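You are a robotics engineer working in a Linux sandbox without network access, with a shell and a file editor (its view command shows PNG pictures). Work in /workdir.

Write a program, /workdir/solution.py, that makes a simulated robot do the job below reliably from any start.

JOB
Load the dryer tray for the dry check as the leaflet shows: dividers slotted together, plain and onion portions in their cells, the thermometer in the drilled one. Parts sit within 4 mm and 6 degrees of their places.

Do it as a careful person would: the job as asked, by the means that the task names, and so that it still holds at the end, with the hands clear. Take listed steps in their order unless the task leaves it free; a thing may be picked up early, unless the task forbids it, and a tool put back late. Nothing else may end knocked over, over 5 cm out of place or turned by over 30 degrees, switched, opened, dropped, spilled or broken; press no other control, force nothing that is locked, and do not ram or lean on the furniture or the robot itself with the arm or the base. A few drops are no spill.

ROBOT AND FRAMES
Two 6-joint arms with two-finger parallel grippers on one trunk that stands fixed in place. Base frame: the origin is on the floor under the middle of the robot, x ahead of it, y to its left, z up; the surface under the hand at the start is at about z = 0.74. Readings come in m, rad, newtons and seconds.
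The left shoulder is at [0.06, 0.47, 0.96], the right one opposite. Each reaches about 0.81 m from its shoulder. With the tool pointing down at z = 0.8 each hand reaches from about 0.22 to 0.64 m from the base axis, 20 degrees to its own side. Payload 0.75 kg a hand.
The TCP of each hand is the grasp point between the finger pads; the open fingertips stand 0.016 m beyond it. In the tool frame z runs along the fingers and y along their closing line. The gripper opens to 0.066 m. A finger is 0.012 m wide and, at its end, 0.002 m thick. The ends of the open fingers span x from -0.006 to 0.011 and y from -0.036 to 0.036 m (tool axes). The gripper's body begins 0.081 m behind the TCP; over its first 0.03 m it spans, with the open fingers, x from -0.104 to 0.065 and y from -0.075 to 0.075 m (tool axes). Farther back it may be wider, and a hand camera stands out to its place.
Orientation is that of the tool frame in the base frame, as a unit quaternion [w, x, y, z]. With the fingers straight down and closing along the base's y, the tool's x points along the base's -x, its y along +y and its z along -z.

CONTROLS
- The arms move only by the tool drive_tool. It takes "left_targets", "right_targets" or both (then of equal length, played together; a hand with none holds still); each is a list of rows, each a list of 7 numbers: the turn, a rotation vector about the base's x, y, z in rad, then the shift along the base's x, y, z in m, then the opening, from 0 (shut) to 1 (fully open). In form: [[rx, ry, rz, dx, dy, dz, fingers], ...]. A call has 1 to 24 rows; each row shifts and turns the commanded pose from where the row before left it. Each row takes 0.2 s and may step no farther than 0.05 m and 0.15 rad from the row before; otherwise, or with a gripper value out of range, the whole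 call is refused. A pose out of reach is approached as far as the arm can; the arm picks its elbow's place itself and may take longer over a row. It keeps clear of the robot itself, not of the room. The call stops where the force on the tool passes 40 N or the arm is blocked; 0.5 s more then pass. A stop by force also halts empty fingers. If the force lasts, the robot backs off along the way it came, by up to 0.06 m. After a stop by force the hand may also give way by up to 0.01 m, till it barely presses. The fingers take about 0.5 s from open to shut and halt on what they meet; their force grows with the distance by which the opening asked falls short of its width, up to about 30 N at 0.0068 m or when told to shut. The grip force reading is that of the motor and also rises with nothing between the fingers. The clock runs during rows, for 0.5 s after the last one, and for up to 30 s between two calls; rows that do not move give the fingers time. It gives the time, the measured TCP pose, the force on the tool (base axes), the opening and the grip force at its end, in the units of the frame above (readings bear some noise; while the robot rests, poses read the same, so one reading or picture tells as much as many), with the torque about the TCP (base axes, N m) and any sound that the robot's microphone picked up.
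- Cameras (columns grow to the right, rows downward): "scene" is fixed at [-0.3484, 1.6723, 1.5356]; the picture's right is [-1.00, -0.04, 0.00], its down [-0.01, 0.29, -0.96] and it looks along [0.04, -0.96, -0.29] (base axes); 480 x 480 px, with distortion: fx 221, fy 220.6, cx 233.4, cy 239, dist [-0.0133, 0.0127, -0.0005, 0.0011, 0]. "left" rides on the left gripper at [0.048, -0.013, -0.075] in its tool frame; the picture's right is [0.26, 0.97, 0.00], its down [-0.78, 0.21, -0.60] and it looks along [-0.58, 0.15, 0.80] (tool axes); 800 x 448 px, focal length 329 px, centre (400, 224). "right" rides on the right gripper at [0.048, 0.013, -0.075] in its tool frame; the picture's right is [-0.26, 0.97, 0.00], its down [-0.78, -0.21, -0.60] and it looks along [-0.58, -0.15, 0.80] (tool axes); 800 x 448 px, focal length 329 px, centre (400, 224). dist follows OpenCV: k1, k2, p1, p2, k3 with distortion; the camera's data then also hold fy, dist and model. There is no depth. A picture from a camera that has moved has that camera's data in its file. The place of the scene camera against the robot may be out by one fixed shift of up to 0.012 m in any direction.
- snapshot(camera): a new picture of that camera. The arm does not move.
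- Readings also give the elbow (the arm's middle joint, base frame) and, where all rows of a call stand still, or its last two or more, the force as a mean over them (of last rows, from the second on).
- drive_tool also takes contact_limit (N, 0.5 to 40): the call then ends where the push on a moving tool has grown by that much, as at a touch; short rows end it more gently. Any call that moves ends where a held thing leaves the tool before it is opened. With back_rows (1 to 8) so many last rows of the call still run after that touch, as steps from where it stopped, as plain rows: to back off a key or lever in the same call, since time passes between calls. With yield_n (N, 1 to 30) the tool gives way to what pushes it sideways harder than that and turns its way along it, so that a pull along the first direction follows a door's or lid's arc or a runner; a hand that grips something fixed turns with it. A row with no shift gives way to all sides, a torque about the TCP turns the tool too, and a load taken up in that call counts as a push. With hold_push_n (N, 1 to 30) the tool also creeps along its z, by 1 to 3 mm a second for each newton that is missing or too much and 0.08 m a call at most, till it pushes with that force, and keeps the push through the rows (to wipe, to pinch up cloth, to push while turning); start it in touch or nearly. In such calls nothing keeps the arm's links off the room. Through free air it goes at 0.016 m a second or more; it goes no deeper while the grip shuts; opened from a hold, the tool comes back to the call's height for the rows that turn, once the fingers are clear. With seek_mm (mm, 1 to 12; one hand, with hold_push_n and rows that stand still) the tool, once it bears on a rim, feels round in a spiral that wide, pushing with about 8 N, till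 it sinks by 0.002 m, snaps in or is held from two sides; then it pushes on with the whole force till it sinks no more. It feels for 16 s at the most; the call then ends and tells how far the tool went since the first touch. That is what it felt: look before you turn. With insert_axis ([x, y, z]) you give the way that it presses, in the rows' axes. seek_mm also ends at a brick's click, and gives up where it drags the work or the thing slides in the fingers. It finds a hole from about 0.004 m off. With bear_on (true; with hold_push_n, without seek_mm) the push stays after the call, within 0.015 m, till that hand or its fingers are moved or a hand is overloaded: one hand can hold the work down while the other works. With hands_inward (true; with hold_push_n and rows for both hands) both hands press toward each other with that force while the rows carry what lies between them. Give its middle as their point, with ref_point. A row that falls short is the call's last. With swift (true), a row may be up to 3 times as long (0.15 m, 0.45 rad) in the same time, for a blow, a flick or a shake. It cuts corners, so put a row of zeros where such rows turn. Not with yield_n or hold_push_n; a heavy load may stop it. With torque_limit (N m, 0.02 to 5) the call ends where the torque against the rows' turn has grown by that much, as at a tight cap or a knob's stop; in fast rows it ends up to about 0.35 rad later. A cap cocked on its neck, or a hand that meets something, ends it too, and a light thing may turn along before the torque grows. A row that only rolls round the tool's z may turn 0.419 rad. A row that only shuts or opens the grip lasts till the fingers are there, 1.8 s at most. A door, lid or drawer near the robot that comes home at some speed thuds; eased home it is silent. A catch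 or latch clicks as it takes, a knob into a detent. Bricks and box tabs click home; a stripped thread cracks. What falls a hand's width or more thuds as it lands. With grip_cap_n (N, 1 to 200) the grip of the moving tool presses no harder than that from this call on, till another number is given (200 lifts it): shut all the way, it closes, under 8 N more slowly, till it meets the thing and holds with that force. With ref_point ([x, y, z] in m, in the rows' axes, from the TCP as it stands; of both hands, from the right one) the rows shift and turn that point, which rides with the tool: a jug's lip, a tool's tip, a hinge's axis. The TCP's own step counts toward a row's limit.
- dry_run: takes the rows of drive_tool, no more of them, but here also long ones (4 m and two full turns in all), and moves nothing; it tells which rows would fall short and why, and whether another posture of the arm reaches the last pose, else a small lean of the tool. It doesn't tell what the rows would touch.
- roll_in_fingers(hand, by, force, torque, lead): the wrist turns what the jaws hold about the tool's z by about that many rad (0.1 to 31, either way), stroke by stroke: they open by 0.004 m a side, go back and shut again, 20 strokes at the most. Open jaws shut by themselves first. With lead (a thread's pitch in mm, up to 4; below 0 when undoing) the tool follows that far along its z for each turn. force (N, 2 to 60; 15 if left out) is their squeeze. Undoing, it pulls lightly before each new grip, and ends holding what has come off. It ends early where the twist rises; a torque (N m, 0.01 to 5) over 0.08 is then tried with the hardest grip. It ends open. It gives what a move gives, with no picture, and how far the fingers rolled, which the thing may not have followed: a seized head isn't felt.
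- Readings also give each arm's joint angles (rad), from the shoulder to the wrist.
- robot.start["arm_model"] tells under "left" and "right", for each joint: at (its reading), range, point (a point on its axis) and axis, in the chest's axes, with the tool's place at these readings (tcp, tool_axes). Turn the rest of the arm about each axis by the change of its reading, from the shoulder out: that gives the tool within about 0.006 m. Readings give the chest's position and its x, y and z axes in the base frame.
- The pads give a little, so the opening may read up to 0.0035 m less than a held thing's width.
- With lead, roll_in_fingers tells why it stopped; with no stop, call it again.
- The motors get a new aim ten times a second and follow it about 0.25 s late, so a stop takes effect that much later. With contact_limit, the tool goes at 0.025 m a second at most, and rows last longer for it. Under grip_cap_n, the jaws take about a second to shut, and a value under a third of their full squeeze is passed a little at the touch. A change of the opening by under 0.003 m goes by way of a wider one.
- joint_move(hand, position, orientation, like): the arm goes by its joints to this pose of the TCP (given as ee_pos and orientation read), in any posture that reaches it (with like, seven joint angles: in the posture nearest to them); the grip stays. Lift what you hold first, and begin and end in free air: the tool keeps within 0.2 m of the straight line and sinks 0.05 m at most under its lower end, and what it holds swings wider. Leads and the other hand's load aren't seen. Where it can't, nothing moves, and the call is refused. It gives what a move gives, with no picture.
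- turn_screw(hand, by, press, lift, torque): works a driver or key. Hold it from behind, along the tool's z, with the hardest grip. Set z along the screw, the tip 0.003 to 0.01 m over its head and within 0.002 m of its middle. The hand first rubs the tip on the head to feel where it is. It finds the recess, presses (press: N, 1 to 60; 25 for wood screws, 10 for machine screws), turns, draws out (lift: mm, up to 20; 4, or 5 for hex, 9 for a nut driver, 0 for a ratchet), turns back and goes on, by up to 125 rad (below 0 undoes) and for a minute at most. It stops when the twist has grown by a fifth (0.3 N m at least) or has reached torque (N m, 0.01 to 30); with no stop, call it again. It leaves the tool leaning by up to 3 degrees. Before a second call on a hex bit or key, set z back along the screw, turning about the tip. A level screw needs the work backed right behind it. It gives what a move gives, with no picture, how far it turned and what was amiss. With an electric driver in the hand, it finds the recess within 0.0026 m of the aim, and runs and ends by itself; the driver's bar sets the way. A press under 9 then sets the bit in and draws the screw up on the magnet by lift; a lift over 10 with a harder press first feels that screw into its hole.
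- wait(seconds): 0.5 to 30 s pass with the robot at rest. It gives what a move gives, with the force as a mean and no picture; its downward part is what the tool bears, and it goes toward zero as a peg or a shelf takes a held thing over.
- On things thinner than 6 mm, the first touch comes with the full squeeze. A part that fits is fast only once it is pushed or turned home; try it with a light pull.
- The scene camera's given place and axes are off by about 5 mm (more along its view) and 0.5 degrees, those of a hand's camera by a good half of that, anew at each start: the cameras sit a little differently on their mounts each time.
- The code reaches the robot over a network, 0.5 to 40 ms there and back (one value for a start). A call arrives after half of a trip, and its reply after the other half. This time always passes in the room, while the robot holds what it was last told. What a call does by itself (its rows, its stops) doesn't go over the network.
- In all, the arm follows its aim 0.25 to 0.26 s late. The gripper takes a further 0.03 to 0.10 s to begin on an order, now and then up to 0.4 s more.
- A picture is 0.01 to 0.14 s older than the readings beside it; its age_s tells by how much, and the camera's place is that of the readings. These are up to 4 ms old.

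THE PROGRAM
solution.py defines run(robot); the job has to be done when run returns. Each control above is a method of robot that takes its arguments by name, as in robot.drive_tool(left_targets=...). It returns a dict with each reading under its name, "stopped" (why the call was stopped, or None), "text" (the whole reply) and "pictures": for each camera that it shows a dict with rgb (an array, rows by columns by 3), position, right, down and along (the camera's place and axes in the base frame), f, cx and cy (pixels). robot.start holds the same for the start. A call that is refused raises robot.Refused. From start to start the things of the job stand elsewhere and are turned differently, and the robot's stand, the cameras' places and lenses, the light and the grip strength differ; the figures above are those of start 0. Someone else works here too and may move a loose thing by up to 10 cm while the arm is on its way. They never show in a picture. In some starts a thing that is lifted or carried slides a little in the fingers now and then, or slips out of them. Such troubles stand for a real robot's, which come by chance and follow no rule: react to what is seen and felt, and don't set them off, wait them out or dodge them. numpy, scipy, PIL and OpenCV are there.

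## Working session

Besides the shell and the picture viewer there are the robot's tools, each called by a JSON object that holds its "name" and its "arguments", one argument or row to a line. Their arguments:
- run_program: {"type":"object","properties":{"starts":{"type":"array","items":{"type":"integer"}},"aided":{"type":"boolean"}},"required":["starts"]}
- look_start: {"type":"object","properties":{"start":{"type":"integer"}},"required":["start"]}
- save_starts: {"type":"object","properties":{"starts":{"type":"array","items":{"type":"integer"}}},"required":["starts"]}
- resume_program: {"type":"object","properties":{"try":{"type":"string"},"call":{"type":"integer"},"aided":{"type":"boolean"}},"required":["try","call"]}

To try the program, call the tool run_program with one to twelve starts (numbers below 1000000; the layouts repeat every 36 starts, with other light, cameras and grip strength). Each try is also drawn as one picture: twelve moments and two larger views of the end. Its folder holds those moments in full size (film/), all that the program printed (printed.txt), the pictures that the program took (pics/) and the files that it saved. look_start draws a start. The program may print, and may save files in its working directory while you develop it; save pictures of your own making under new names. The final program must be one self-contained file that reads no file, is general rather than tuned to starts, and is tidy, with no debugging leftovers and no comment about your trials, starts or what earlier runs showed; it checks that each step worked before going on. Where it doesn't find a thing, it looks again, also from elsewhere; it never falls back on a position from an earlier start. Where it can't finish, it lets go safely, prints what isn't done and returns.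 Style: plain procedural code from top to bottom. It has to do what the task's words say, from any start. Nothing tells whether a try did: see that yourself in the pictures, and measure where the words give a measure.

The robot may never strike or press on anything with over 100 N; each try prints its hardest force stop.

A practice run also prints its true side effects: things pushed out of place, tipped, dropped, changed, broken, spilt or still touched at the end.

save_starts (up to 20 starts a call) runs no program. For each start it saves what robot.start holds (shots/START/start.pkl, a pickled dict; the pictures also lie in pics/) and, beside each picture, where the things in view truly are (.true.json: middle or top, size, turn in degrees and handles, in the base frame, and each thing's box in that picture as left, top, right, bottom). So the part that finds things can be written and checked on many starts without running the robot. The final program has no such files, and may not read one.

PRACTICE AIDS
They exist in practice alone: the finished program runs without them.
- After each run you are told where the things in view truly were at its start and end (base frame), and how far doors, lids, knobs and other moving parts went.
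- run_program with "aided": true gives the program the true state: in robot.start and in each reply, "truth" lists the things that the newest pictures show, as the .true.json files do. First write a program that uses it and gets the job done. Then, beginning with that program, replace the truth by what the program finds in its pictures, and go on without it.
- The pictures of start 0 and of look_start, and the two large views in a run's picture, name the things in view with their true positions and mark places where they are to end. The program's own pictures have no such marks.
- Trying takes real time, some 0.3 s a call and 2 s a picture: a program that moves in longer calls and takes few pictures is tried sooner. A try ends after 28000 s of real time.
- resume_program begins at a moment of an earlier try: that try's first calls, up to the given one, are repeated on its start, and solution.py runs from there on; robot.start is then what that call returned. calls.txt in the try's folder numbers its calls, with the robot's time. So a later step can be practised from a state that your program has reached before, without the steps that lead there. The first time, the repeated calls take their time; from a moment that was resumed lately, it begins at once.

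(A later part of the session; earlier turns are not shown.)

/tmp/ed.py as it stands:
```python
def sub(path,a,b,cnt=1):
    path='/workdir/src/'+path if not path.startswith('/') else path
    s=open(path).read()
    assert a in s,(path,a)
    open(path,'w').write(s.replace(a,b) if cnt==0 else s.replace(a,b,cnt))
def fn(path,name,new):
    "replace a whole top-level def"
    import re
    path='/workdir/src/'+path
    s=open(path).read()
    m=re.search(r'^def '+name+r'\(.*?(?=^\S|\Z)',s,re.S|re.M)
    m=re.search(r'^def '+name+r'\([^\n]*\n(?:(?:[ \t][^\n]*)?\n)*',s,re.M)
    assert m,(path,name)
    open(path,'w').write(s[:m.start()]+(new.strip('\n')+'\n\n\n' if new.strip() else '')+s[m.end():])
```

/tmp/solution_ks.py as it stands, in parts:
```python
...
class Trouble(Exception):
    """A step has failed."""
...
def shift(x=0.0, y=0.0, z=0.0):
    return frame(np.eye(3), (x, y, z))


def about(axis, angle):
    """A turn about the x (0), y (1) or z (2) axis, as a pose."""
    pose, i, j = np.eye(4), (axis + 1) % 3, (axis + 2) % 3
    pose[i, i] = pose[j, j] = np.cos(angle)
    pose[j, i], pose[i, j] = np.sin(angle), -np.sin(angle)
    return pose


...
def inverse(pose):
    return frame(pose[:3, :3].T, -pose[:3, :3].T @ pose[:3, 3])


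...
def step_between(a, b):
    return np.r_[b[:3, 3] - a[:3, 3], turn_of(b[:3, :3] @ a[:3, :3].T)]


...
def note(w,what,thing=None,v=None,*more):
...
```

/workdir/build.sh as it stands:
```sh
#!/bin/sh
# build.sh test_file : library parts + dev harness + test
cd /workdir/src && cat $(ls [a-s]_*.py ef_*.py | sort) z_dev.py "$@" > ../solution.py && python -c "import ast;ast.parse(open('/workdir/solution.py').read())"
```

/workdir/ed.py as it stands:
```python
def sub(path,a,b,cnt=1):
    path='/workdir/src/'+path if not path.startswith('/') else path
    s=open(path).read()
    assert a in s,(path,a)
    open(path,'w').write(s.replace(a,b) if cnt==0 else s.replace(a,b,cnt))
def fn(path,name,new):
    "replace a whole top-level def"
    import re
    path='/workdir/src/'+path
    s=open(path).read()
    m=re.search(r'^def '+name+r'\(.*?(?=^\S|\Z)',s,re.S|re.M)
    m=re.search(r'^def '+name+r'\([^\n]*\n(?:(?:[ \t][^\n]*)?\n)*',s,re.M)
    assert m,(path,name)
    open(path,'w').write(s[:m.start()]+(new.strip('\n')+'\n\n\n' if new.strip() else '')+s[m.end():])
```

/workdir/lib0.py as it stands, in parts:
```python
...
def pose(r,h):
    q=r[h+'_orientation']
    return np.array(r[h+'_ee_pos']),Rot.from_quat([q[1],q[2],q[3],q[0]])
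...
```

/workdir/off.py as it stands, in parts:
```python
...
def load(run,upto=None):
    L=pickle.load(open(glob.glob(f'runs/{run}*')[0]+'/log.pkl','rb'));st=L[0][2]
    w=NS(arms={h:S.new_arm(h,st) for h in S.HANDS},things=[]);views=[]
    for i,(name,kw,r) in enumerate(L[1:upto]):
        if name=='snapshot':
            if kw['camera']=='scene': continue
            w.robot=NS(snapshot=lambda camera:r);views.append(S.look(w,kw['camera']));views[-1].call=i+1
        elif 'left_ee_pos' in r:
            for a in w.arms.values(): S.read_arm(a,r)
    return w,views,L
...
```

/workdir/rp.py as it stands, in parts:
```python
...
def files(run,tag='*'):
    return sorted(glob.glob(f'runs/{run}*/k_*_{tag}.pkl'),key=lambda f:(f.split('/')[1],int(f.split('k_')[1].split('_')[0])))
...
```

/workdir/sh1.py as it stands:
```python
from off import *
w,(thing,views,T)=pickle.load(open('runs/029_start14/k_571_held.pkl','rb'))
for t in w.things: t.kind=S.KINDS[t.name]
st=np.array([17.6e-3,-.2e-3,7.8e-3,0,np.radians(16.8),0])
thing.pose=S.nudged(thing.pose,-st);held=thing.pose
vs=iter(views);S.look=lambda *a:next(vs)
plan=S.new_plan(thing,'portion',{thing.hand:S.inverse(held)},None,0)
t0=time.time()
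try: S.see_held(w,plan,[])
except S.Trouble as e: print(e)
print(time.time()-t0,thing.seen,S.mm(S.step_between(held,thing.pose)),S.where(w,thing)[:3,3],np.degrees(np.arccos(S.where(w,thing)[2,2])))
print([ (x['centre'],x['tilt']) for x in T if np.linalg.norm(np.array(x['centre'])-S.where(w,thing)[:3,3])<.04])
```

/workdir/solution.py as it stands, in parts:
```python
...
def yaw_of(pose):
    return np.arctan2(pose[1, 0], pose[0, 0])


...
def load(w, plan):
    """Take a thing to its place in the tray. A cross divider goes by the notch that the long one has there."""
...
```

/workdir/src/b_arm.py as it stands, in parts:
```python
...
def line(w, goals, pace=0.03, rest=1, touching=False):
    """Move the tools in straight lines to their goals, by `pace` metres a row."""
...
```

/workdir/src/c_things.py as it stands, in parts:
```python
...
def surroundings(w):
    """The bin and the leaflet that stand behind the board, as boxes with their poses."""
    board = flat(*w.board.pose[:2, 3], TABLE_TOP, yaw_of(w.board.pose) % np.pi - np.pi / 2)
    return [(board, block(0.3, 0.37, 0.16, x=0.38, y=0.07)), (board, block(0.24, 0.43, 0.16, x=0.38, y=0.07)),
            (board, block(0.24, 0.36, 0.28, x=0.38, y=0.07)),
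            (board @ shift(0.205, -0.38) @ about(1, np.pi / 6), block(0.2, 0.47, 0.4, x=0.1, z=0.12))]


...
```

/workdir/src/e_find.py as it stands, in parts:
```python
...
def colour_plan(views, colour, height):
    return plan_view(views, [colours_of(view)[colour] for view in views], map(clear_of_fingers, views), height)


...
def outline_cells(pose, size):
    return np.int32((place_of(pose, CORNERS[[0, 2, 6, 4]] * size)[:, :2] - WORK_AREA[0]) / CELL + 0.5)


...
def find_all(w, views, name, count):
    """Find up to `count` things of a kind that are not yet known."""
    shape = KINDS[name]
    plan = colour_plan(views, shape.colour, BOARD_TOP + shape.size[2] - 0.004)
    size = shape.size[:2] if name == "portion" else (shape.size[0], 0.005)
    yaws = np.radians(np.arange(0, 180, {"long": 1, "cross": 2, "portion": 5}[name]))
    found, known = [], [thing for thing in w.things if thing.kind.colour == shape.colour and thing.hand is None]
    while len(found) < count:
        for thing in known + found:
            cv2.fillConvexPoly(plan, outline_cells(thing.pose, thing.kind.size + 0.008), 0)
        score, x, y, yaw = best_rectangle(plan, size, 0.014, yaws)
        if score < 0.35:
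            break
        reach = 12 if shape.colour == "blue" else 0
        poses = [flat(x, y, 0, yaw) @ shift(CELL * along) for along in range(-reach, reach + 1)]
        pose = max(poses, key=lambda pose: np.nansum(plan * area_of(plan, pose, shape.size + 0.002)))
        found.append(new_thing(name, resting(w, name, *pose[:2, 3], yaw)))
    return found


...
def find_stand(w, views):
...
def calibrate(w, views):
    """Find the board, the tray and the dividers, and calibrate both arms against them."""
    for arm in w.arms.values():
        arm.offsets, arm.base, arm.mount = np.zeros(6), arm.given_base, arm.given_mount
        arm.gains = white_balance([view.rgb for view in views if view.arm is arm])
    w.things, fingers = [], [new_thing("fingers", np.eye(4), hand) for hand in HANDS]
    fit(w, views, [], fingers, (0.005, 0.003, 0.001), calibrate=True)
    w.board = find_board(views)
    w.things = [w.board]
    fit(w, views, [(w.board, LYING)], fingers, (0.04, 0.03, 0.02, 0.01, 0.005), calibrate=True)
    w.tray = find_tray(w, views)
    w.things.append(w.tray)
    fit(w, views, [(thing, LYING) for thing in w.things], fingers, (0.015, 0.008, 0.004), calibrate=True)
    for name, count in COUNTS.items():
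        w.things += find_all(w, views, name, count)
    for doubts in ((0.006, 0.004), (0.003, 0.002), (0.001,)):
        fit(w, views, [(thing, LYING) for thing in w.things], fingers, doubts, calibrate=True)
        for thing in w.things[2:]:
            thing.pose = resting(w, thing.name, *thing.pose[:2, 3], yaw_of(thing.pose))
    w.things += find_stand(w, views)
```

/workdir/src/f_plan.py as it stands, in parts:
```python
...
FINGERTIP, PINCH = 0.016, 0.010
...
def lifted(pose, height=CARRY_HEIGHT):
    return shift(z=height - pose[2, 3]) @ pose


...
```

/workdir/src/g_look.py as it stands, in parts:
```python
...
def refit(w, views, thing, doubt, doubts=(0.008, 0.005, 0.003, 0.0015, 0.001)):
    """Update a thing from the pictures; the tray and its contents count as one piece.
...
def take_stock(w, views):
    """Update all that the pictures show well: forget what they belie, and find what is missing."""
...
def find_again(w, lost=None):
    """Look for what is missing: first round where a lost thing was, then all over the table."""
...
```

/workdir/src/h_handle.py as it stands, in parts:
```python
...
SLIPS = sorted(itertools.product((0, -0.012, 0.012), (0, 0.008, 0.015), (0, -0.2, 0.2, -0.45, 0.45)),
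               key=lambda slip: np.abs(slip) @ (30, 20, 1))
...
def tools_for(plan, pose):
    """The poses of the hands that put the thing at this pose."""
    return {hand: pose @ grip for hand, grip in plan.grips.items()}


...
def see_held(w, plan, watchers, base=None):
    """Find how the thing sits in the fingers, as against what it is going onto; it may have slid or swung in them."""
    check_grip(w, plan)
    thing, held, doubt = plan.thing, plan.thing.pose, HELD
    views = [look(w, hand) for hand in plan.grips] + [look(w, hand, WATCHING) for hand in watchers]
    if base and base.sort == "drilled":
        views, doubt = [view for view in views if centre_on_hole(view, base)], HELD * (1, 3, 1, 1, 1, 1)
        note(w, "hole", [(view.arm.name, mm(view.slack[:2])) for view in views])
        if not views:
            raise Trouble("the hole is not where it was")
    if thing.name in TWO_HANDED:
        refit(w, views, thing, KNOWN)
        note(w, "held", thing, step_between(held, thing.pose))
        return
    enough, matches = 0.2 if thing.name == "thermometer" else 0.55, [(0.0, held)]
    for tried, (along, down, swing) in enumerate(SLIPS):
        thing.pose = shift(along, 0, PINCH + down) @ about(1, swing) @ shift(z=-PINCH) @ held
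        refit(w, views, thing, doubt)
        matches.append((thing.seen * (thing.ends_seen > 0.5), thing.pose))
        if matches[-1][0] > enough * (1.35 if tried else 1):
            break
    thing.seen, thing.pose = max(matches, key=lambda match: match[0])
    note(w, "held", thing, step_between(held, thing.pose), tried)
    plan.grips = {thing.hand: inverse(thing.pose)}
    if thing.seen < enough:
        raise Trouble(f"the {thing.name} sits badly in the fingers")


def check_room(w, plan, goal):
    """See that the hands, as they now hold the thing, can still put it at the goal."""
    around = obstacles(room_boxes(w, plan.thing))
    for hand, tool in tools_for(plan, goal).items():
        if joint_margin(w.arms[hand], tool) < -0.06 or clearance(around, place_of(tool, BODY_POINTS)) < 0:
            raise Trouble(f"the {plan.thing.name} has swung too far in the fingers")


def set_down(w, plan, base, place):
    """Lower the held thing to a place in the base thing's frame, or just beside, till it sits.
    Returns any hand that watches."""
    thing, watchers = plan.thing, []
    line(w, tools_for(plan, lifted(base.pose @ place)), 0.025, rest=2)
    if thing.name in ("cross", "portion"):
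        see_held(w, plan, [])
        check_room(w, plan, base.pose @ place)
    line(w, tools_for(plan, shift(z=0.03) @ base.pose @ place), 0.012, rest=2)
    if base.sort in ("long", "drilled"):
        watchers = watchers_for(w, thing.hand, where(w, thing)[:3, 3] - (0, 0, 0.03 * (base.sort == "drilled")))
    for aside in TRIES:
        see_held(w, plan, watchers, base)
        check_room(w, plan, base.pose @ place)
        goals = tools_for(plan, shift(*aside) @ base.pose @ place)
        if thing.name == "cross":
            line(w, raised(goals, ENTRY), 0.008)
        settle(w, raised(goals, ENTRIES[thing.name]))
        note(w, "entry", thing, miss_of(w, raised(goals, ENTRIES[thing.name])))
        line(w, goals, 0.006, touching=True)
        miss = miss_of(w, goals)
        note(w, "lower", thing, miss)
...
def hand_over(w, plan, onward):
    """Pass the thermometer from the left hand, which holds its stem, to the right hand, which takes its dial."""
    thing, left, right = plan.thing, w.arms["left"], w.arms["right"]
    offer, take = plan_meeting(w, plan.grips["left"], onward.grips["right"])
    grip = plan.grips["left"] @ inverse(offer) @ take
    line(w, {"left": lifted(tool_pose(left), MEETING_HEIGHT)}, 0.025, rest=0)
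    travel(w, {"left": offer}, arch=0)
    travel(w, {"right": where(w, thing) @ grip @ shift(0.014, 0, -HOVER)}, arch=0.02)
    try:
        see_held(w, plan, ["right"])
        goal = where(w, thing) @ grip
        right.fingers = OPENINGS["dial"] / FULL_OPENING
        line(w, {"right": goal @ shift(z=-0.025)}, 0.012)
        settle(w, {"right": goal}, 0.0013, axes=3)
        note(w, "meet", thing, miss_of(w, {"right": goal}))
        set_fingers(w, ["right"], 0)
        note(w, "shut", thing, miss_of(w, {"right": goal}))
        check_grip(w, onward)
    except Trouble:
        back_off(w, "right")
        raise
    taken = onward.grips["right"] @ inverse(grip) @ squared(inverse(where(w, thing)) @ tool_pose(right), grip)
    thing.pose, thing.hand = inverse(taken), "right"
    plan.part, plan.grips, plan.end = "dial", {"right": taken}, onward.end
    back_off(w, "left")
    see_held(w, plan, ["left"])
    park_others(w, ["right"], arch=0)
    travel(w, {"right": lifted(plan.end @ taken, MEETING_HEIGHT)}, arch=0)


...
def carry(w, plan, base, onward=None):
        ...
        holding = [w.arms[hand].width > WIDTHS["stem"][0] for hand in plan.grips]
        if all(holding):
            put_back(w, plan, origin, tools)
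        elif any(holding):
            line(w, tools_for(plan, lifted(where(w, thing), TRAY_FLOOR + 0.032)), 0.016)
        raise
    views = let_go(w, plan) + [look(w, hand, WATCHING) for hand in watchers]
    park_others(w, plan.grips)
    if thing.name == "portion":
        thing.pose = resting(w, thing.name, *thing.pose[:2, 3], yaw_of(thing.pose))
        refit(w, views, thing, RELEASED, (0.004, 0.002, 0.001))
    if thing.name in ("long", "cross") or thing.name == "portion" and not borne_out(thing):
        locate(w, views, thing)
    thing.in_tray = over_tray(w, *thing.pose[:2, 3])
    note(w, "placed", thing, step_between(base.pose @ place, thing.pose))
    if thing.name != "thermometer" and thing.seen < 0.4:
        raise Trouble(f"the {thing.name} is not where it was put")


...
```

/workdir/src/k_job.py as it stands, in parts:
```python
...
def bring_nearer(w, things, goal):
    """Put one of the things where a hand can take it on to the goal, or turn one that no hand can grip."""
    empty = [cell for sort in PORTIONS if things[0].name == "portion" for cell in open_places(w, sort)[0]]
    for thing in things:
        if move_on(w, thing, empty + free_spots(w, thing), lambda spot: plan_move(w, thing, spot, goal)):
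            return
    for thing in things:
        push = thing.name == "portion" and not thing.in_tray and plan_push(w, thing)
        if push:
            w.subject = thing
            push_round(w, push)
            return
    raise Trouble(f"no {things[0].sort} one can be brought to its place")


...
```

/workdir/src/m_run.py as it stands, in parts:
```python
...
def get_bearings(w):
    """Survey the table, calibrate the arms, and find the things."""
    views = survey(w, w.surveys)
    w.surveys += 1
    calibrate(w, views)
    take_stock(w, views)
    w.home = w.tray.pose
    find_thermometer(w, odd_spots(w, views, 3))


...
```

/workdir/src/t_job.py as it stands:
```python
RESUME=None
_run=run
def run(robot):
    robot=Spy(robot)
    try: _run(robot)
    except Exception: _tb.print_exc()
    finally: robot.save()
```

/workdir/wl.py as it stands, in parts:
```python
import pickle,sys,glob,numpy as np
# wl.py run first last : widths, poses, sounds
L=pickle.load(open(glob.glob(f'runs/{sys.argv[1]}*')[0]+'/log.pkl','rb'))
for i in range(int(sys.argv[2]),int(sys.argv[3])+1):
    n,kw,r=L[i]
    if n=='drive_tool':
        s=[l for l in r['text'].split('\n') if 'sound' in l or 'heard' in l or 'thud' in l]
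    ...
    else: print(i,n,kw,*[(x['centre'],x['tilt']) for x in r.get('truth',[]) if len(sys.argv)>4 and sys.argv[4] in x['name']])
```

```bash
cd /workdir && head -12 runs/030_start54/notes.txt | cut -c1-200; python - <<'E'
import pickle,glob,numpy as np
import solution as S
for f in sorted(glob.glob('runs/030_start54/cp_*.pkl'),key=lambda f:int(f.split('cp_')[1][:-4]))[1:2]:
    w=pickle.load(open(f,'rb'));print(f)
    for t in w.things: print(t.sort,(t.pose[:3,3]*1000).round(),round(np.degrees(S.yaw_of(t.pose))),round(np.degrees(np.arccos(min(1,t.pose[2,2])))),'%.2f %.2f'%(t.seen,t.ends_seen),t.shown)
E
ls runs/030_start54/pics | head -50 | tr '\n' ' '
```

```text
0 checkpoint
38 spot 352.0 34.0 756.0 -> 350.2 43.9 762.7 tilt 92 0.10/0.10 0.27/0.32 0.17/0.22 ([0.554, 0.46, 0.757], 66)
38 checkpoint
38 == plan long left lean0 off190 yaw89 right lean25 off-215 yaw89 cost 1.3 from 432.8 68.7 756.0 gap 0.006 wanted 0.140
42 before long -0.4 0.8 -0.0 -0.0 0.0 0.4 seen 0.70/0.88 n338 | true -0 -149 -2 y0 t0 est-true -0.9 1.0 -0.9 y0.4
44 down long 0.0 -1.0 -0.5 
45 shut long -0.1 -1.0 -0.2 w 1.6 1.9
50 held long 0.0 0.1 -0.0 0.0 -0.0 -0.1 seen 0.67/0.97 n62 | true 2 -1 31 y0 t1 est-true -0.9 0.7 -0.2 y0.1
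51 entry long -0.7 -0.4 -0.9 
52 lower long 0.0 -0.5 -1.2 
58 aslant long 0.3 -2.3 2.0 0.1 2.2 0.2  0.76
58 level long 0.4 0.0 -1.1 0.1 0.2 0.3  0.65
runs/030_start54/cp_38.pkl
board [506.  69. 743.] 90 0 0.87 0.96 695
tray [580.  68. 759.] -90 0 0.61 0.76 821
long [433.  69. 756.] 90 0 0.83 0.95 1881
cross [350. 184. 756.] 90 0 0.75 0.92 509
cross [390. 184. 756.] 90 0 0.76 0.94 713
cross [389. -46. 756.] 90 0 0.85 0.95 640
cross [899. 232. 748.] 97 0 0.03 0.24 277
plain [372. 539. 757.] 37 6 0.97 0.99 142
onion [ 345. -227.  759.] 55 0 0.97 0.99 237
plain [533. 383. 759.] -2 0 0.98 0.99 412
plain [535. 513. 759.] 85 0 0.92 0.87 354
onion [ 369. -356.  759.] 124 0 0.98 0.99 332
plain [384. 402. 759.] 31 0 0.99 0.99 379
drilled [ 628. -336.  759.] -2 0 0.97 0.99 298
onion [ 532. -445.  751.] 4 0 0.98 0.99 426
onion [ 530. -305.  759.] 78 0 0.97 0.99 422
onion [ 628. -246.  759.] 3 0 0.97 0.99 368
stand [636. 428. 761.] 0 0 0.00 0.00 0
thermometer [350.  44. 763.] -91 92 0.00 0.00 0
000_left.json 000_left.png 000_right.json 000_right.png 000_scene.json 000_scene.png 002_left.json 002_left.png 003_right.json 003_right.png 005_left.json 005_left.png 006_right.json 006_right.png 009_left.json 009_left.png 010_right.json 010_right.png 012_left.json 012_left.png 013_right.json 013_right.png 016_left.json 016_left.png 017_right.json 017_right.png 019_left.json 019_left.png 020_right.json 020_right.png 023_left.json 023_left.png 024_right.json 024_right.png 026_left.json 026_left.png 027_right.json 027_right.png 030_left.json 030_left.png 031_right.json 031_right.png 033_left.json 033_left.png 034_right.json 034_right.png 040_left.json 040_left.png 043_left.json 043_left.png 
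```

```bash
cd /workdir && for s in 55 57; do echo == $s; grep -n -B12 -m1 "cannot find every" runs/030_start$s/notes.txt | grep -v -E "aslant|level|checkpoint" | cut -c1-160; grep -E "TROUBLE|before cross|found cross" runs/030_start$s/notes.txt | tail -22 | cut -c1-150; done
```

```text
== 55
267-558 found cross  seen 0.02/0.13 n276
270-558 found cross  seen 0.13/0.22 n348
273-558 found cross  seen 0.01/0.14 n390
276-558 found cross  seen 0.01/0.02 n609
277:558 TROUBLE cannot find every cross 
443 found cross  seen 0.32/0.62 n549 | true -156 -263 -2 y-13 t0 est-true -0.8 -3.3 1.2 y0.7
443 found cross  seen 0.55/0.96 n53 | true 149 0 1 y90 t0 est-true -4.4 -6.5 0.8 y-1.0
443 found cross  seen 0.54/0.45 n51 | true 149 0 1 y90 t0 est-true -4.9 7.0 0.8 y-0.0
443 found cross  seen 0.74/0.89 n73 | true 50 -1 1 y-90 t0 est-true -4.1 -1.3 1.0 y-0.9
443 found cross  seen 0.01/0.07 n102
474 found cross  seen 0.74/0.89 n450
478 before cross -1.3 1.4 0.0 0.0 0.0 -0.4 seen 0.67/0.96 n204 | true -156 -263 -2 y-13 t0 est-true -0.8 -1.6 1.4 y-0.6
487 TROUBLE the cross sits badly in the fingers 
497 found cross  seen 0.00/0.03 n558
497 found cross  seen 0.54/0.90 n49 | true 149 0 1 y90 t0 est-true 1.4 0.6 0.5 y-0.0
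497 found cross  seen 0.81/0.77 n68 | true 149 0 1 y90 t0 est-true -102.5 -3.3 0.7 y-0.1
497 found cross  seen 0.01/0.07 n91
528 found cross  seen 0.00/0.02 n598
558 found cross  seen 0.02/0.26 n159
558 found cross  seen 0.02/0.18 n179
558 found cross  seen 0.02/0.13 n276
558 found cross  seen 0.13/0.22 n348
558 found cross  seen 0.01/0.14 n390
558 found cross  seen 0.01/0.02 n609
558 TROUBLE cannot find every cross 
588 found cross  seen 0.45/0.94 n253 | true 149 0 1 y90 t0 est-true -98.9 -0.6 -0.1 y-0.5
588 TROUBLE no cross one is left 
== 57
228-444 found cross  seen 0.01/0.02 n397
231-475 found cross  seen 0.02/0.05 n225 | true 49 0 1 y-90 t0 est-true -92.5 -4.1 -0.5 y-2.0
234-475 found cross  seen 0.01/0.02 n560 | true 49 0 1 y-90 t0 est-true 94.3 -0.2 -0.3 y1.9
237-475 found cross  seen 0.01/0.02 n455
238:475 TROUBLE cannot find every cross 
505 found cross  seen 0.11/0.16 n229
505 found cross  seen 0.13/0.17 n322
505 found cross  seen 0.02/0.12 n336
505 found cross  seen 0.02/0.05 n240 | true 49 0 1 y-90 t0 est-true -100.1 -4.7 -0.2 y3.6
505 found cross  seen 0.02/0.02 n560 | true 49 0 1 y-90 t0 est-true 96.0 -4.5 -0.1 y1.1
505 found cross  seen 0.01/0.02 n492
535 found cross  seen 0.02/0.03 n246 | true 49 0 1 y-90 t0 est-true -98.4 -4.2 -0.0 y-0.3
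535 found cross  seen 0.01/0.02 n444 | true 49 0 1 y-90 t0 est-true 104.5 -4.2 0.0 y-1.7
535 found cross  seen 0.02/0.02 n539
535 TROUBLE cannot find every cross 
566 found cross  seen 0.00/0.07 n57
566 found cross  seen 0.02/0.21 n87
566 found cross  seen 0.03/0.26 n121
566 found cross  seen 0.04/0.23 n178
566 found cross  seen 0.09/0.08 n207
566 found cross  seen 0.04/0.04 n262 | true 49 0 1 y-90 t0 est-true -102.4 -4.0 0.1 y2.4
566 found cross  seen 0.01/0.02 n557 | true 49 0 1 y-90 t0 est-true 94.3 -3.9 0.1 y2.3
566 found cross  seen 0.01/0.02 n347
596 found cross  seen 0.04/0.04 n245 | true 49 0 1 y-90 t0 est-true -101.0 -3.4 0.0 y-2.5
596 found cross  seen 0.01/0.02 n517 | true 49 0 1 y-90 t0 est-true 95.0 -3.6 0.0 y0.5
596 found cross  seen 0.02/0.02 n300
596 TROUBLE cannot find every cross 
```

```bash
cd /workdir && python wl.py 030_start55 478 490 | cut -c1-200; grep -E "^48[0-9] " runs/030_start55/notes.txt | cut -c1-150; grep -E "held cross|TROUBLE|found" runs/030_start57/notes.txt | grep -B6 -m1 "seen 0.0" | cut -c1-150; grep -E "held cross|TROUBLE|found" runs/030_start57/notes.txt | sed -n 38,48p | cut -c1-150
```

```text
478 snapshot {'camera': 'left'}
479 l l [263 163 790] w19.6 f0 F7 r [ 300 -518  949] w65.7 f0 F5 
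480 l l [262 164 768] w19.6 f0 F7 r [ 300 -518  948] w65.7 f0 F4 
481 l l [262 164 768] w1.9 f33 F6 r [ 300 -518  948] w65.7 f0 F4 
482 l l [262 164 846] w1.9 f33 F9 r [ 300 -518  948] w65.7 f0 F4 
483 l l [512 169 845] w1.9 f33 F26 r [ 299 -518  948] w65.7 f0 F3 
484 snapshot {'camera': 'left'}
485 l l [514 169 848] w1.9 f33 F7 r [ 299 -518  948] w65.7 f0 F2 
486 l l [261 164 849] w1.9 f33 F16 r [ 299 -518  947] w65.7 f0 F2 
487 l l [261 165 781] w1.9 f33 F6 r [ 299 -518  947] w65.7 f0 F3 
488 l l [261 165 781] w17.9 f0 F1 r [ 299 -518  947] w65.7 f0 F3  heard: thud, thud
489 l l [261 165 846] w17.9 f0 F10 r [ 299 -518  947] w65.7 f0 F2 
490 l l [261 165 846] w65.8 f0 F3 r [ 299 -518  947] w65.7 f0 F2 
480 down cross 0.0 -0.1 0.2 
481 shut cross 0.2 -0.3 0.3 w 1.9 65.7
484 held cross 0.2 0.8 0.8 0.2 -6.6 1.0 seen 0.51/0.67 n38 | true -147 -2 75 y-89 t1 est-true 1.2 1.1 0.7 y-1.6 44.00
487 TROUBLE the cross sits badly in the fingers 
487 checkpoint
177 TROUBLE the cross sits badly in the fingers 
187 found cross  seen 0.86/0.95 n451 | true 115 -177 -2 y1 t0 est-true 1.2 2.5 -1.2 y-0.1
199 held cross -0.3 0.0 -0.3 -0.0 -0.5 -0.1 seen 0.41/0.14 n64 | true -51 3 79 y91 t2 est-true 2.3 1.7 -0.7 y-0.6 44.00
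203 TROUBLE the cross sits badly in the fingers 
213 found cross  seen 0.85/0.97 n444 | true 113 -178 -2 y1 t0 est-true 1.8 1.8 -1.3 y0.0
218 TROUBLE the cross is not where it was 
228 found cross  seen 0.01/0.11 n455 | true 115 -133 -2 y0 t0 est-true -2.2 -37.7 -1.2 y-2.0
368 found cross  seen 0.83/0.95 n445 | true -274 -204 -2 y-171 t0 est-true -0.0 1.3 -1.4 y-0.4
378 held cross -17.2 0.6 8.0 0.6 -5.4 0.6 seen 0.47/0.67 n48 | true -49 -2 76 y-90 t1 est-true 1.1 20.6 -2.5 y-2.0 44.00
381 TROUBLE the cross sits badly in the fingers 
390 found cross  seen 0.59/0.10 n457 | true -275 -203 -2 y-170 t0 est-true 20.3 4.7 -1.4 y-0.6
390 found cross  seen 0.81/0.95 n438 | true -275 -203 -2 y-170 t0 est-true 1.0 1.7 -1.4 y-0.5
401 held cross 8.3 0.5 -5.0 0.3 -7.0 0.8 seen 0.47/0.67 n47 | true -48 0 75 y-90 t1 est-true 0.9 -7.2 -1.2 y-2.3 44.00
404 TROUBLE the cross sits badly in the fingers 
413 found cross  seen 0.00/0.02 n521
413 found cross  seen 0.38/0.71 n32 | true 49 0 1 y-90 t0 est-true 5.2 12.3 -1.5 y-4.2
413 found cross  seen 0.02/0.11 n43 | true 49 0 1 y-90 t0 est-true -101.4 -2.8 -1.5 y0.8
413 found cross  seen 0.00/0.14 n33 | true 49 0 1 y-90 t0 est-true 98.8 -2.7 -1.5 y-0.1
```

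View /workdir/runs/030_start55/film.png

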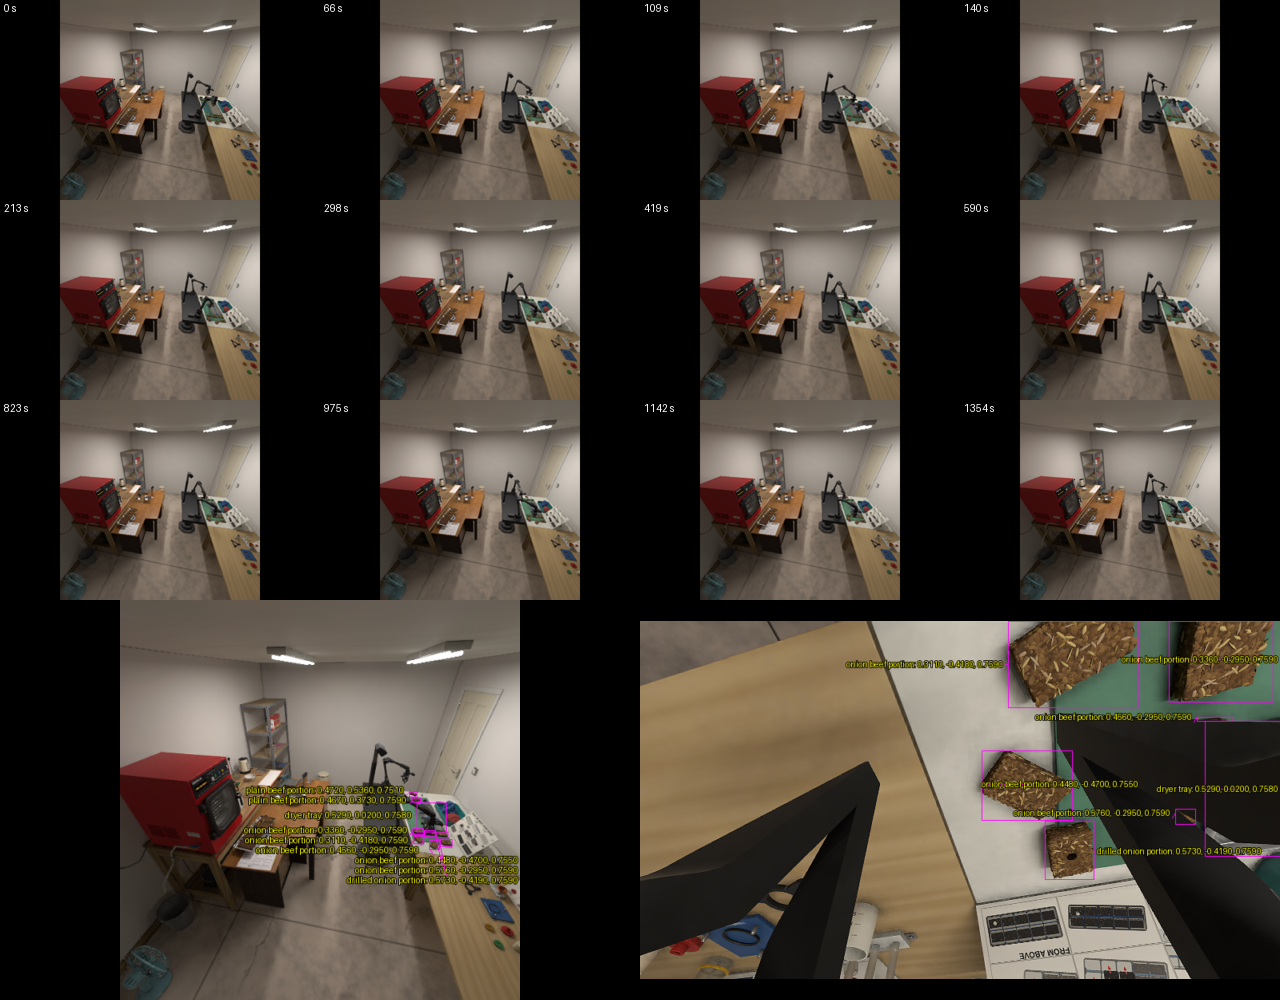

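```bash
cd /workdir && PYTHONPATH=. python - <<'E'
from ed import *
sub('h_handle.py','''    enough, matches = 0.2 if thing.name == "thermometer" else 0.55, [(0.0, held)]
    for tried, (along, down, swing) in enumerate(SLIPS):
        thing.pose = shift(along, 0, PINCH + down) @ about(1, swing) @ shift(z=-PINCH) @ held
        refit(w, views, thing, doubt)
        matches.append((thing.seen * (thing.ends_seen > 0.5), thing.pose))
        if matches[-1][0] > enough * (1.35 if tried else 1):
            break
    thing.seen, thing.pose = max(matches, key=lambda match: match[0])
    note(w, "held", thing, step_between(held, thing.pose), tried)
    plan.grips = {thing.hand: inverse(thing.pose)}
    if thing.seen < enough:
        raise Trouble(f"the {thing.name} sits badly in the fingers")
''','''    enough, matches = 0.2 if thing.name == "thermometer" else 0.55, []
    for along, down, swing in SLIPS:
        thing.pose = shift(along, 0, PINCH + down) @ about(1, swing) @ shift(z=-PINCH) @ held
        refit(w, views, thing, doubt)
        matches.append((thing.seen * min(2 * thing.ends_seen, 1) * (1 if matches else 1.35), thing.pose))
        if matches[-1][0] > 1.35 * enough:
            break
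    score, thing.pose = max(matches, key=lambda match: match[0])
    note(w, "held", thing, step_between(held, thing.pose), len(matches), score)
    if score < enough:
        thing.pose = held
    plan.grips = {thing.hand: inverse(thing.pose)}
    return score >= enough
''')
sub('h_handle.py','''        note(w, "held", thing, step_between(held, thing.pose))
        return
''','''        note(w, "held", thing, step_between(held, thing.pose))
        return True
''')
sub('h_handle.py','''    """Find how the thing sits in the fingers, as against what it is going onto; it may have slid or swung in them."""''',
'''    """Find how the thing sits in the fingers, as against what it is going onto; it may have slid or swung in them.
    Returns whether it is found."""''')
sub('h_handle.py','''def check_room(''','''def check_held(w, plan, watchers, base=None):
    if not see_held(w, plan, watchers, base):
        raise Trouble(f"the {plan.thing.name} sits badly in the fingers")


def check_room(''')
sub('h_handle.py','''    if thing.name in ("cross", "portion"):
        see_held(w, plan, [])
        check_room''','''    if thing.name == "portion":
        see_held(w, plan, [])
        check_room''')
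sub('h_handle.py','see_held(w, plan, watchers, base)\n        check_room','check_held(w, plan, watchers, base)\n        check_room')
sub('h_handle.py','see_held(w, plan, ["right"])','check_held(w, plan, ["right"])')
sub('h_handle.py','see_held(w, plan, ["left"])','check_held(w, plan, ["left"])')
sub('h_handle.py','''    line(w, tools_for(plan, lifted(base.pose @ place)), 0.025, rest=2)
''','''    line(w, tools_for(plan, lifted(base.pose @ place)), 0.025, rest=2 * (thing.name == "portion"))
''')
sub('e_find.py','''    w.things += find_stand(w, views)''','''    w.things[2:] = filter(borne_out, w.things[2:])
    w.things += find_stand(w, views)''')
sub('e_find.py','''    size = shape.size[:2] if name''','''    for pose, (low, high) in surroundings(w)[:1]:
        cv2.fillConvexPoly(plan, outline_cells(pose @ shift(*(low + high) / 2), high - low), 0)
    size = shape.size[:2] if name''')
sub('k_job.py','''    raise Trouble(f"no {things[0].sort} one can''','''    w.subject = min(things, key=lambda thing: thing.seen)
    raise Trouble(f"no {things[0].sort} one can''')
E
./build.sh t_job.py; export OMP_NUM_THREADS=1 OPENBLAS_NUM_THREADS=1; python sh1.py; cat > c54.py <<'E'
from off import *
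w,views,L=load('030_start54',36)
S.calibrate(w,views);S.take_stock(w,views)
for t in w.things: print(t.sort,(t.pose[:3,3]*1000).round(),round(np.degrees(S.yaw_of(t.pose))),'%.2f %.2f'%(t.seen,t.ends_seen),t.shown)
p=S.colour_plan(views,'blue',.76)
cv2.imwrite('v/m.png',np.uint8(np.nan_to_num(p,nan=.3)*255).T[::-1,::-1])
E
sed -i 's/^w,views,L=load.*/w,views,L=load("030_start54",36);w.robot=None/' c54.py; python c54.py
```

```text
3.5871024131774902 0.75 10.5 -0.5 18.8 -0.1 9.6 0.0 [0.394 0.126 0.771] 9.4160482828548
[([0.396, 0.122, 0.769], 9)]Traceback (most recent call last):
  File "/workdir/c54.py", line 2, in <module>
    w,views,L=load("030_start54",36);w.robot=None
              ~~~~^^^^^^^^^^^^^^^^^^
  File "/workdir/off.py", line 11, in load
    w.robot=NS(snapshot=lambda camera:r);views.append(S.look(w,kw['camera']));views[-1].call=i+1
                                                      ~~~~~~^^^^^^^^^^^^^^^^
  File "/workdir/solution.py", line 467, in look
    rgb = np.ascontiguousarray(w.robot.snapshot(camera=hand)["pictures"][hand]["rgb"])
                               ~~~~~~~~~~~~~~~~~~~~~~~~~~~~~^^^^^^^^^^^^
KeyError: 'pictures'
```

View /workdir/v/m.png

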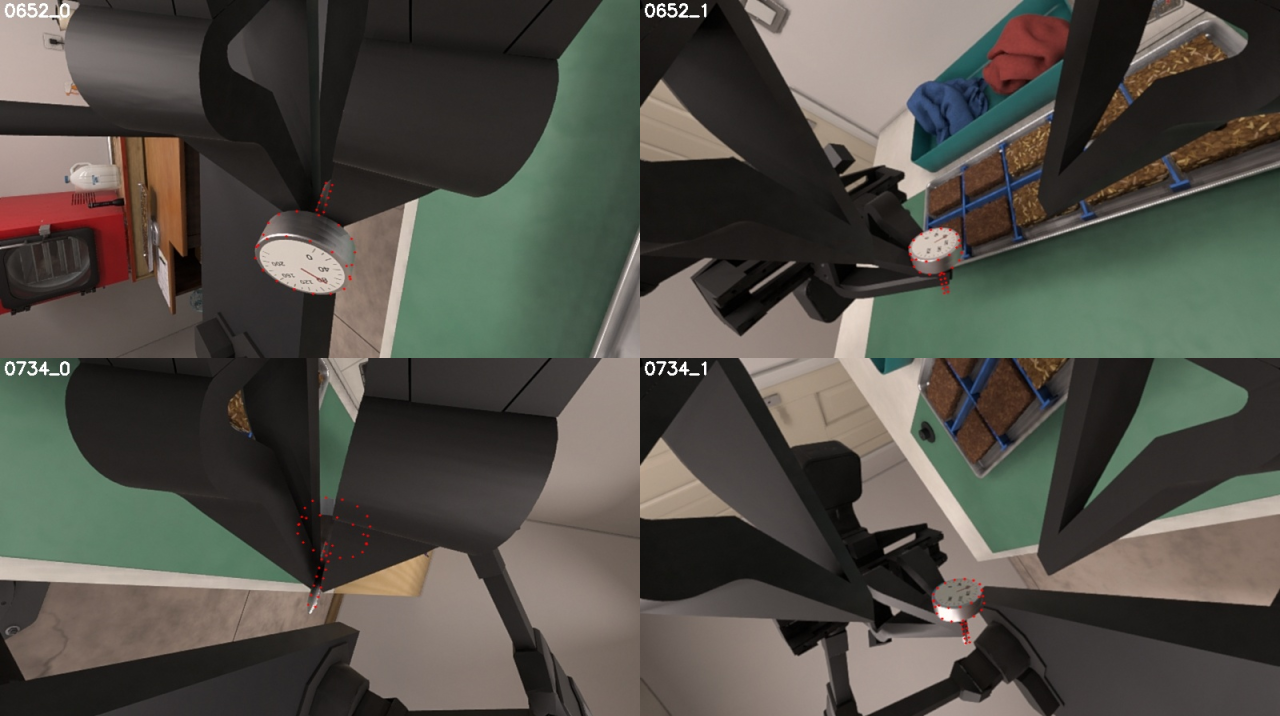

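```bash
cd /workdir && python - <<'E'
s=open('off.py').read()
s=s.replace("w.robot=NS(snapshot=lambda camera:r);","w.robot=NS(snapshot=lambda camera:{'pictures':{camera:{'rgb':cv2.imread(glob.glob(f'runs/{run}*')[0]+f'/pics/{i+1:03d}_{camera}.png')[:,:,::-1]}}});")
open('off.py','w').write(s)
E
export OMP_NUM_THREADS=1 OPENBLAS_NUM_THREADS=1; python c54.py
```

```text
[ WARN:0@0.843] global loadsave.cpp:275 findDecoder imread_('runs/030_start54/pics/008_left.png'): can't open/read file: check file path/integrity
Traceback (most recent call last):
  File "/workdir/c54.py", line 2, in <module>
    w,views,L=load("030_start54",36);w.robot=None
              ~~~~^^^^^^^^^^^^^^^^^^
  File "/workdir/off.py", line 11, in load
    w.robot=NS(snapshot=lambda camera:{'pictures':{camera:{'rgb':cv2.imread(glob.glob(f'runs/{run}*')[0]+f'/pics/{i+1:03d}_{camera}.png')[:,:,::-1]}}});views.append(S.look(w,kw['camera']));views[-1].call=i+1
                                                                                                                                                                     ~~~~~~^^^^^^^^^^^^^^^^
  File "/workdir/solution.py", line 467, in look
    rgb = np.ascontiguousarray(w.robot.snapshot(camera=hand)["pictures"][hand]["rgb"])
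                               ~~~~~~~~~~~~~~~~^^^^^^^^^^^^^
  File "/workdir/off.py", line 11, in <lambda>
    w.robot=NS(snapshot=lambda camera:{'pictures':{camera:{'rgb':cv2.imread(glob.glob(f'runs/{run}*')[0]+f'/pics/{i+1:03d}_{camera}.png')[:,:,::-1]}}});views.append(S.look(w,kw['camera']));views[-1].call=i+1
                                                                 ~~~~~~~~~~~~~~~~~~~~~~~~~~~~~~~~~~~~~~~~~~~~~~~~~~~~~~~~~~~~~~~~~~~~~~~~^^^^^^^^^^
TypeError: 'NoneType' object is not subscriptable
```

View /workdir/v/m.png

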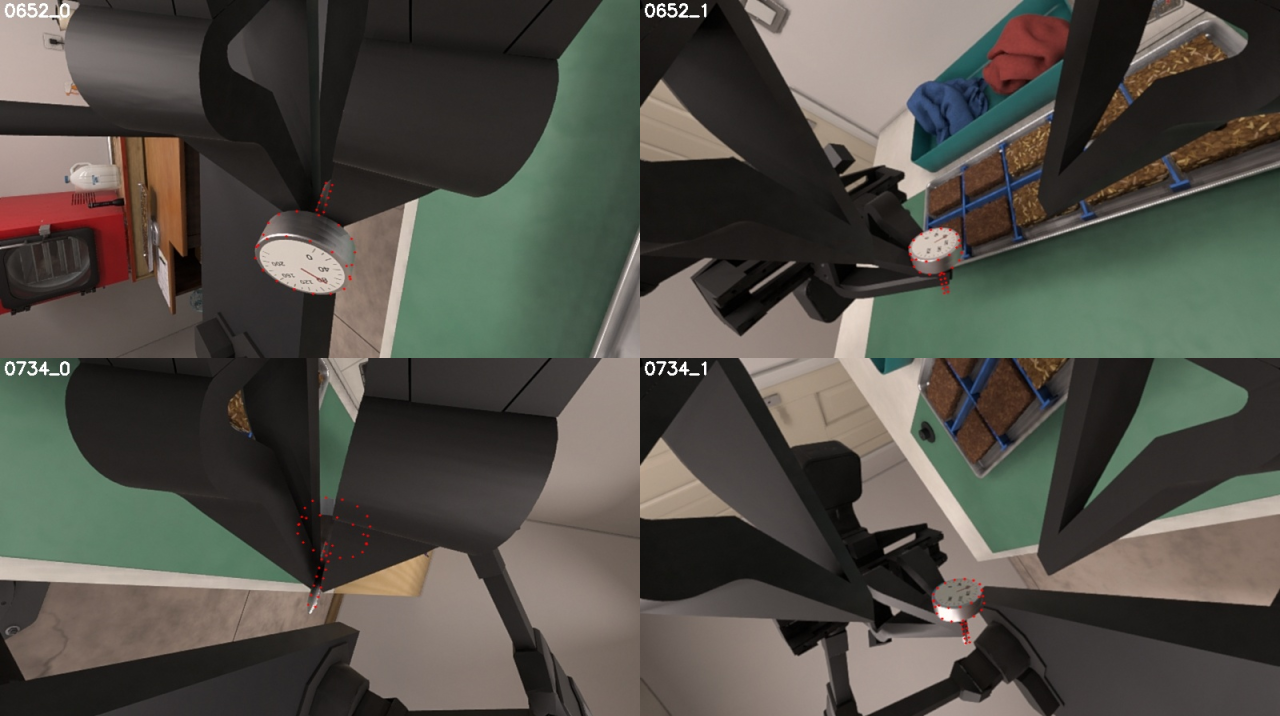

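```bash
cd /workdir && python - <<'E'
s=open('off.py').read()
s=s.replace("cv2.imread(glob.glob(f'runs/{run}*')[0]+f'/pics/{i+1:03d}_{camera}.png')","cv2.imread(files[len(views)])")
s=s.replace("    for i,(name,kw,r) in enumerate(L[1:upto]):","    files=sorted((f for f in glob.glob(glob.glob(f'runs/{run}*')[0]+'/pics/*.png') if '/000_' not in f and 'scene' not in f),key=lambda f:int(f.split('/')[-1].split('_')[0]))\n    for i,(name,kw,r) in enumerate(L[1:upto]):")
open('off.py','w').write(s)
E
export OMP_NUM_THREADS=1 OPENBLAS_NUM_THREADS=1; sed -i 's/",36)/",32)/' c54.py; python c54.py 2>&1 | tail -22; cat runs/030_start54/calls.txt | head -14 | cut -c1-100
```

```text
board [506.  69. 743.] 90 0.87 0.96 694
tray [581.  68. 759.] -90 0.61 0.76 818
long [433.  69. 756.] 90 0.83 0.95 1883
cross [350. 184. 756.] 90 0.75 0.92 503
cross [390. 184. 756.] 90 0.75 0.94 714
cross [390. -46. 756.] 90 0.85 0.95 640
cross [350. -46. 756.] 90 0.85 0.88 207
plain [372. 539. 757.] 37 0.97 0.99 142
onion [ 345. -227.  759.] 55 0.97 0.99 234
plain [533. 383. 759.] -2 0.98 0.99 412
plain [535. 513. 759.] 85 0.92 0.87 356
plain [384. 402. 759.] 31 0.99 0.99 378
onion [ 369. -356.  759.] 124 0.98 0.99 331
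drilled [ 628. -336.  759.] -2 0.97 0.99 298
onion [ 532. -445.  751.] 4 0.98 0.99 425
onion [ 531. -305.  759.] 78 0.97 0.99 426
onion [ 628. -246.  759.] 3 0.96 0.99 363
stand [636. 428. 761.] 0 0.00 0.00 0
1 2.5 s drive_tool
2 2.5 s snapshot
3 2.5 s snapshot
4 4.9 s drive_tool
5 4.9 s snapshot
6 5.0 s snapshot
7 7.5 s drive_tool
8 7.6 s snapshot
9 7.6 s snapshot
10 10.0 s drive_tool
11 10.0 s snapshot
12 10.1 s snapshot
13 14.3 s drive_tool
14 14.3 s snapshot
```

```bash
cd /workdir && PYTHONPATH=. python - <<'E'
from ed import *
sub('m_run.py','''    w.home = w.tray.pose
''','''    w.home = w.tray.pose
    find_again(w)
''')
E
./build.sh t_job.py
```

```text
(no output)
```

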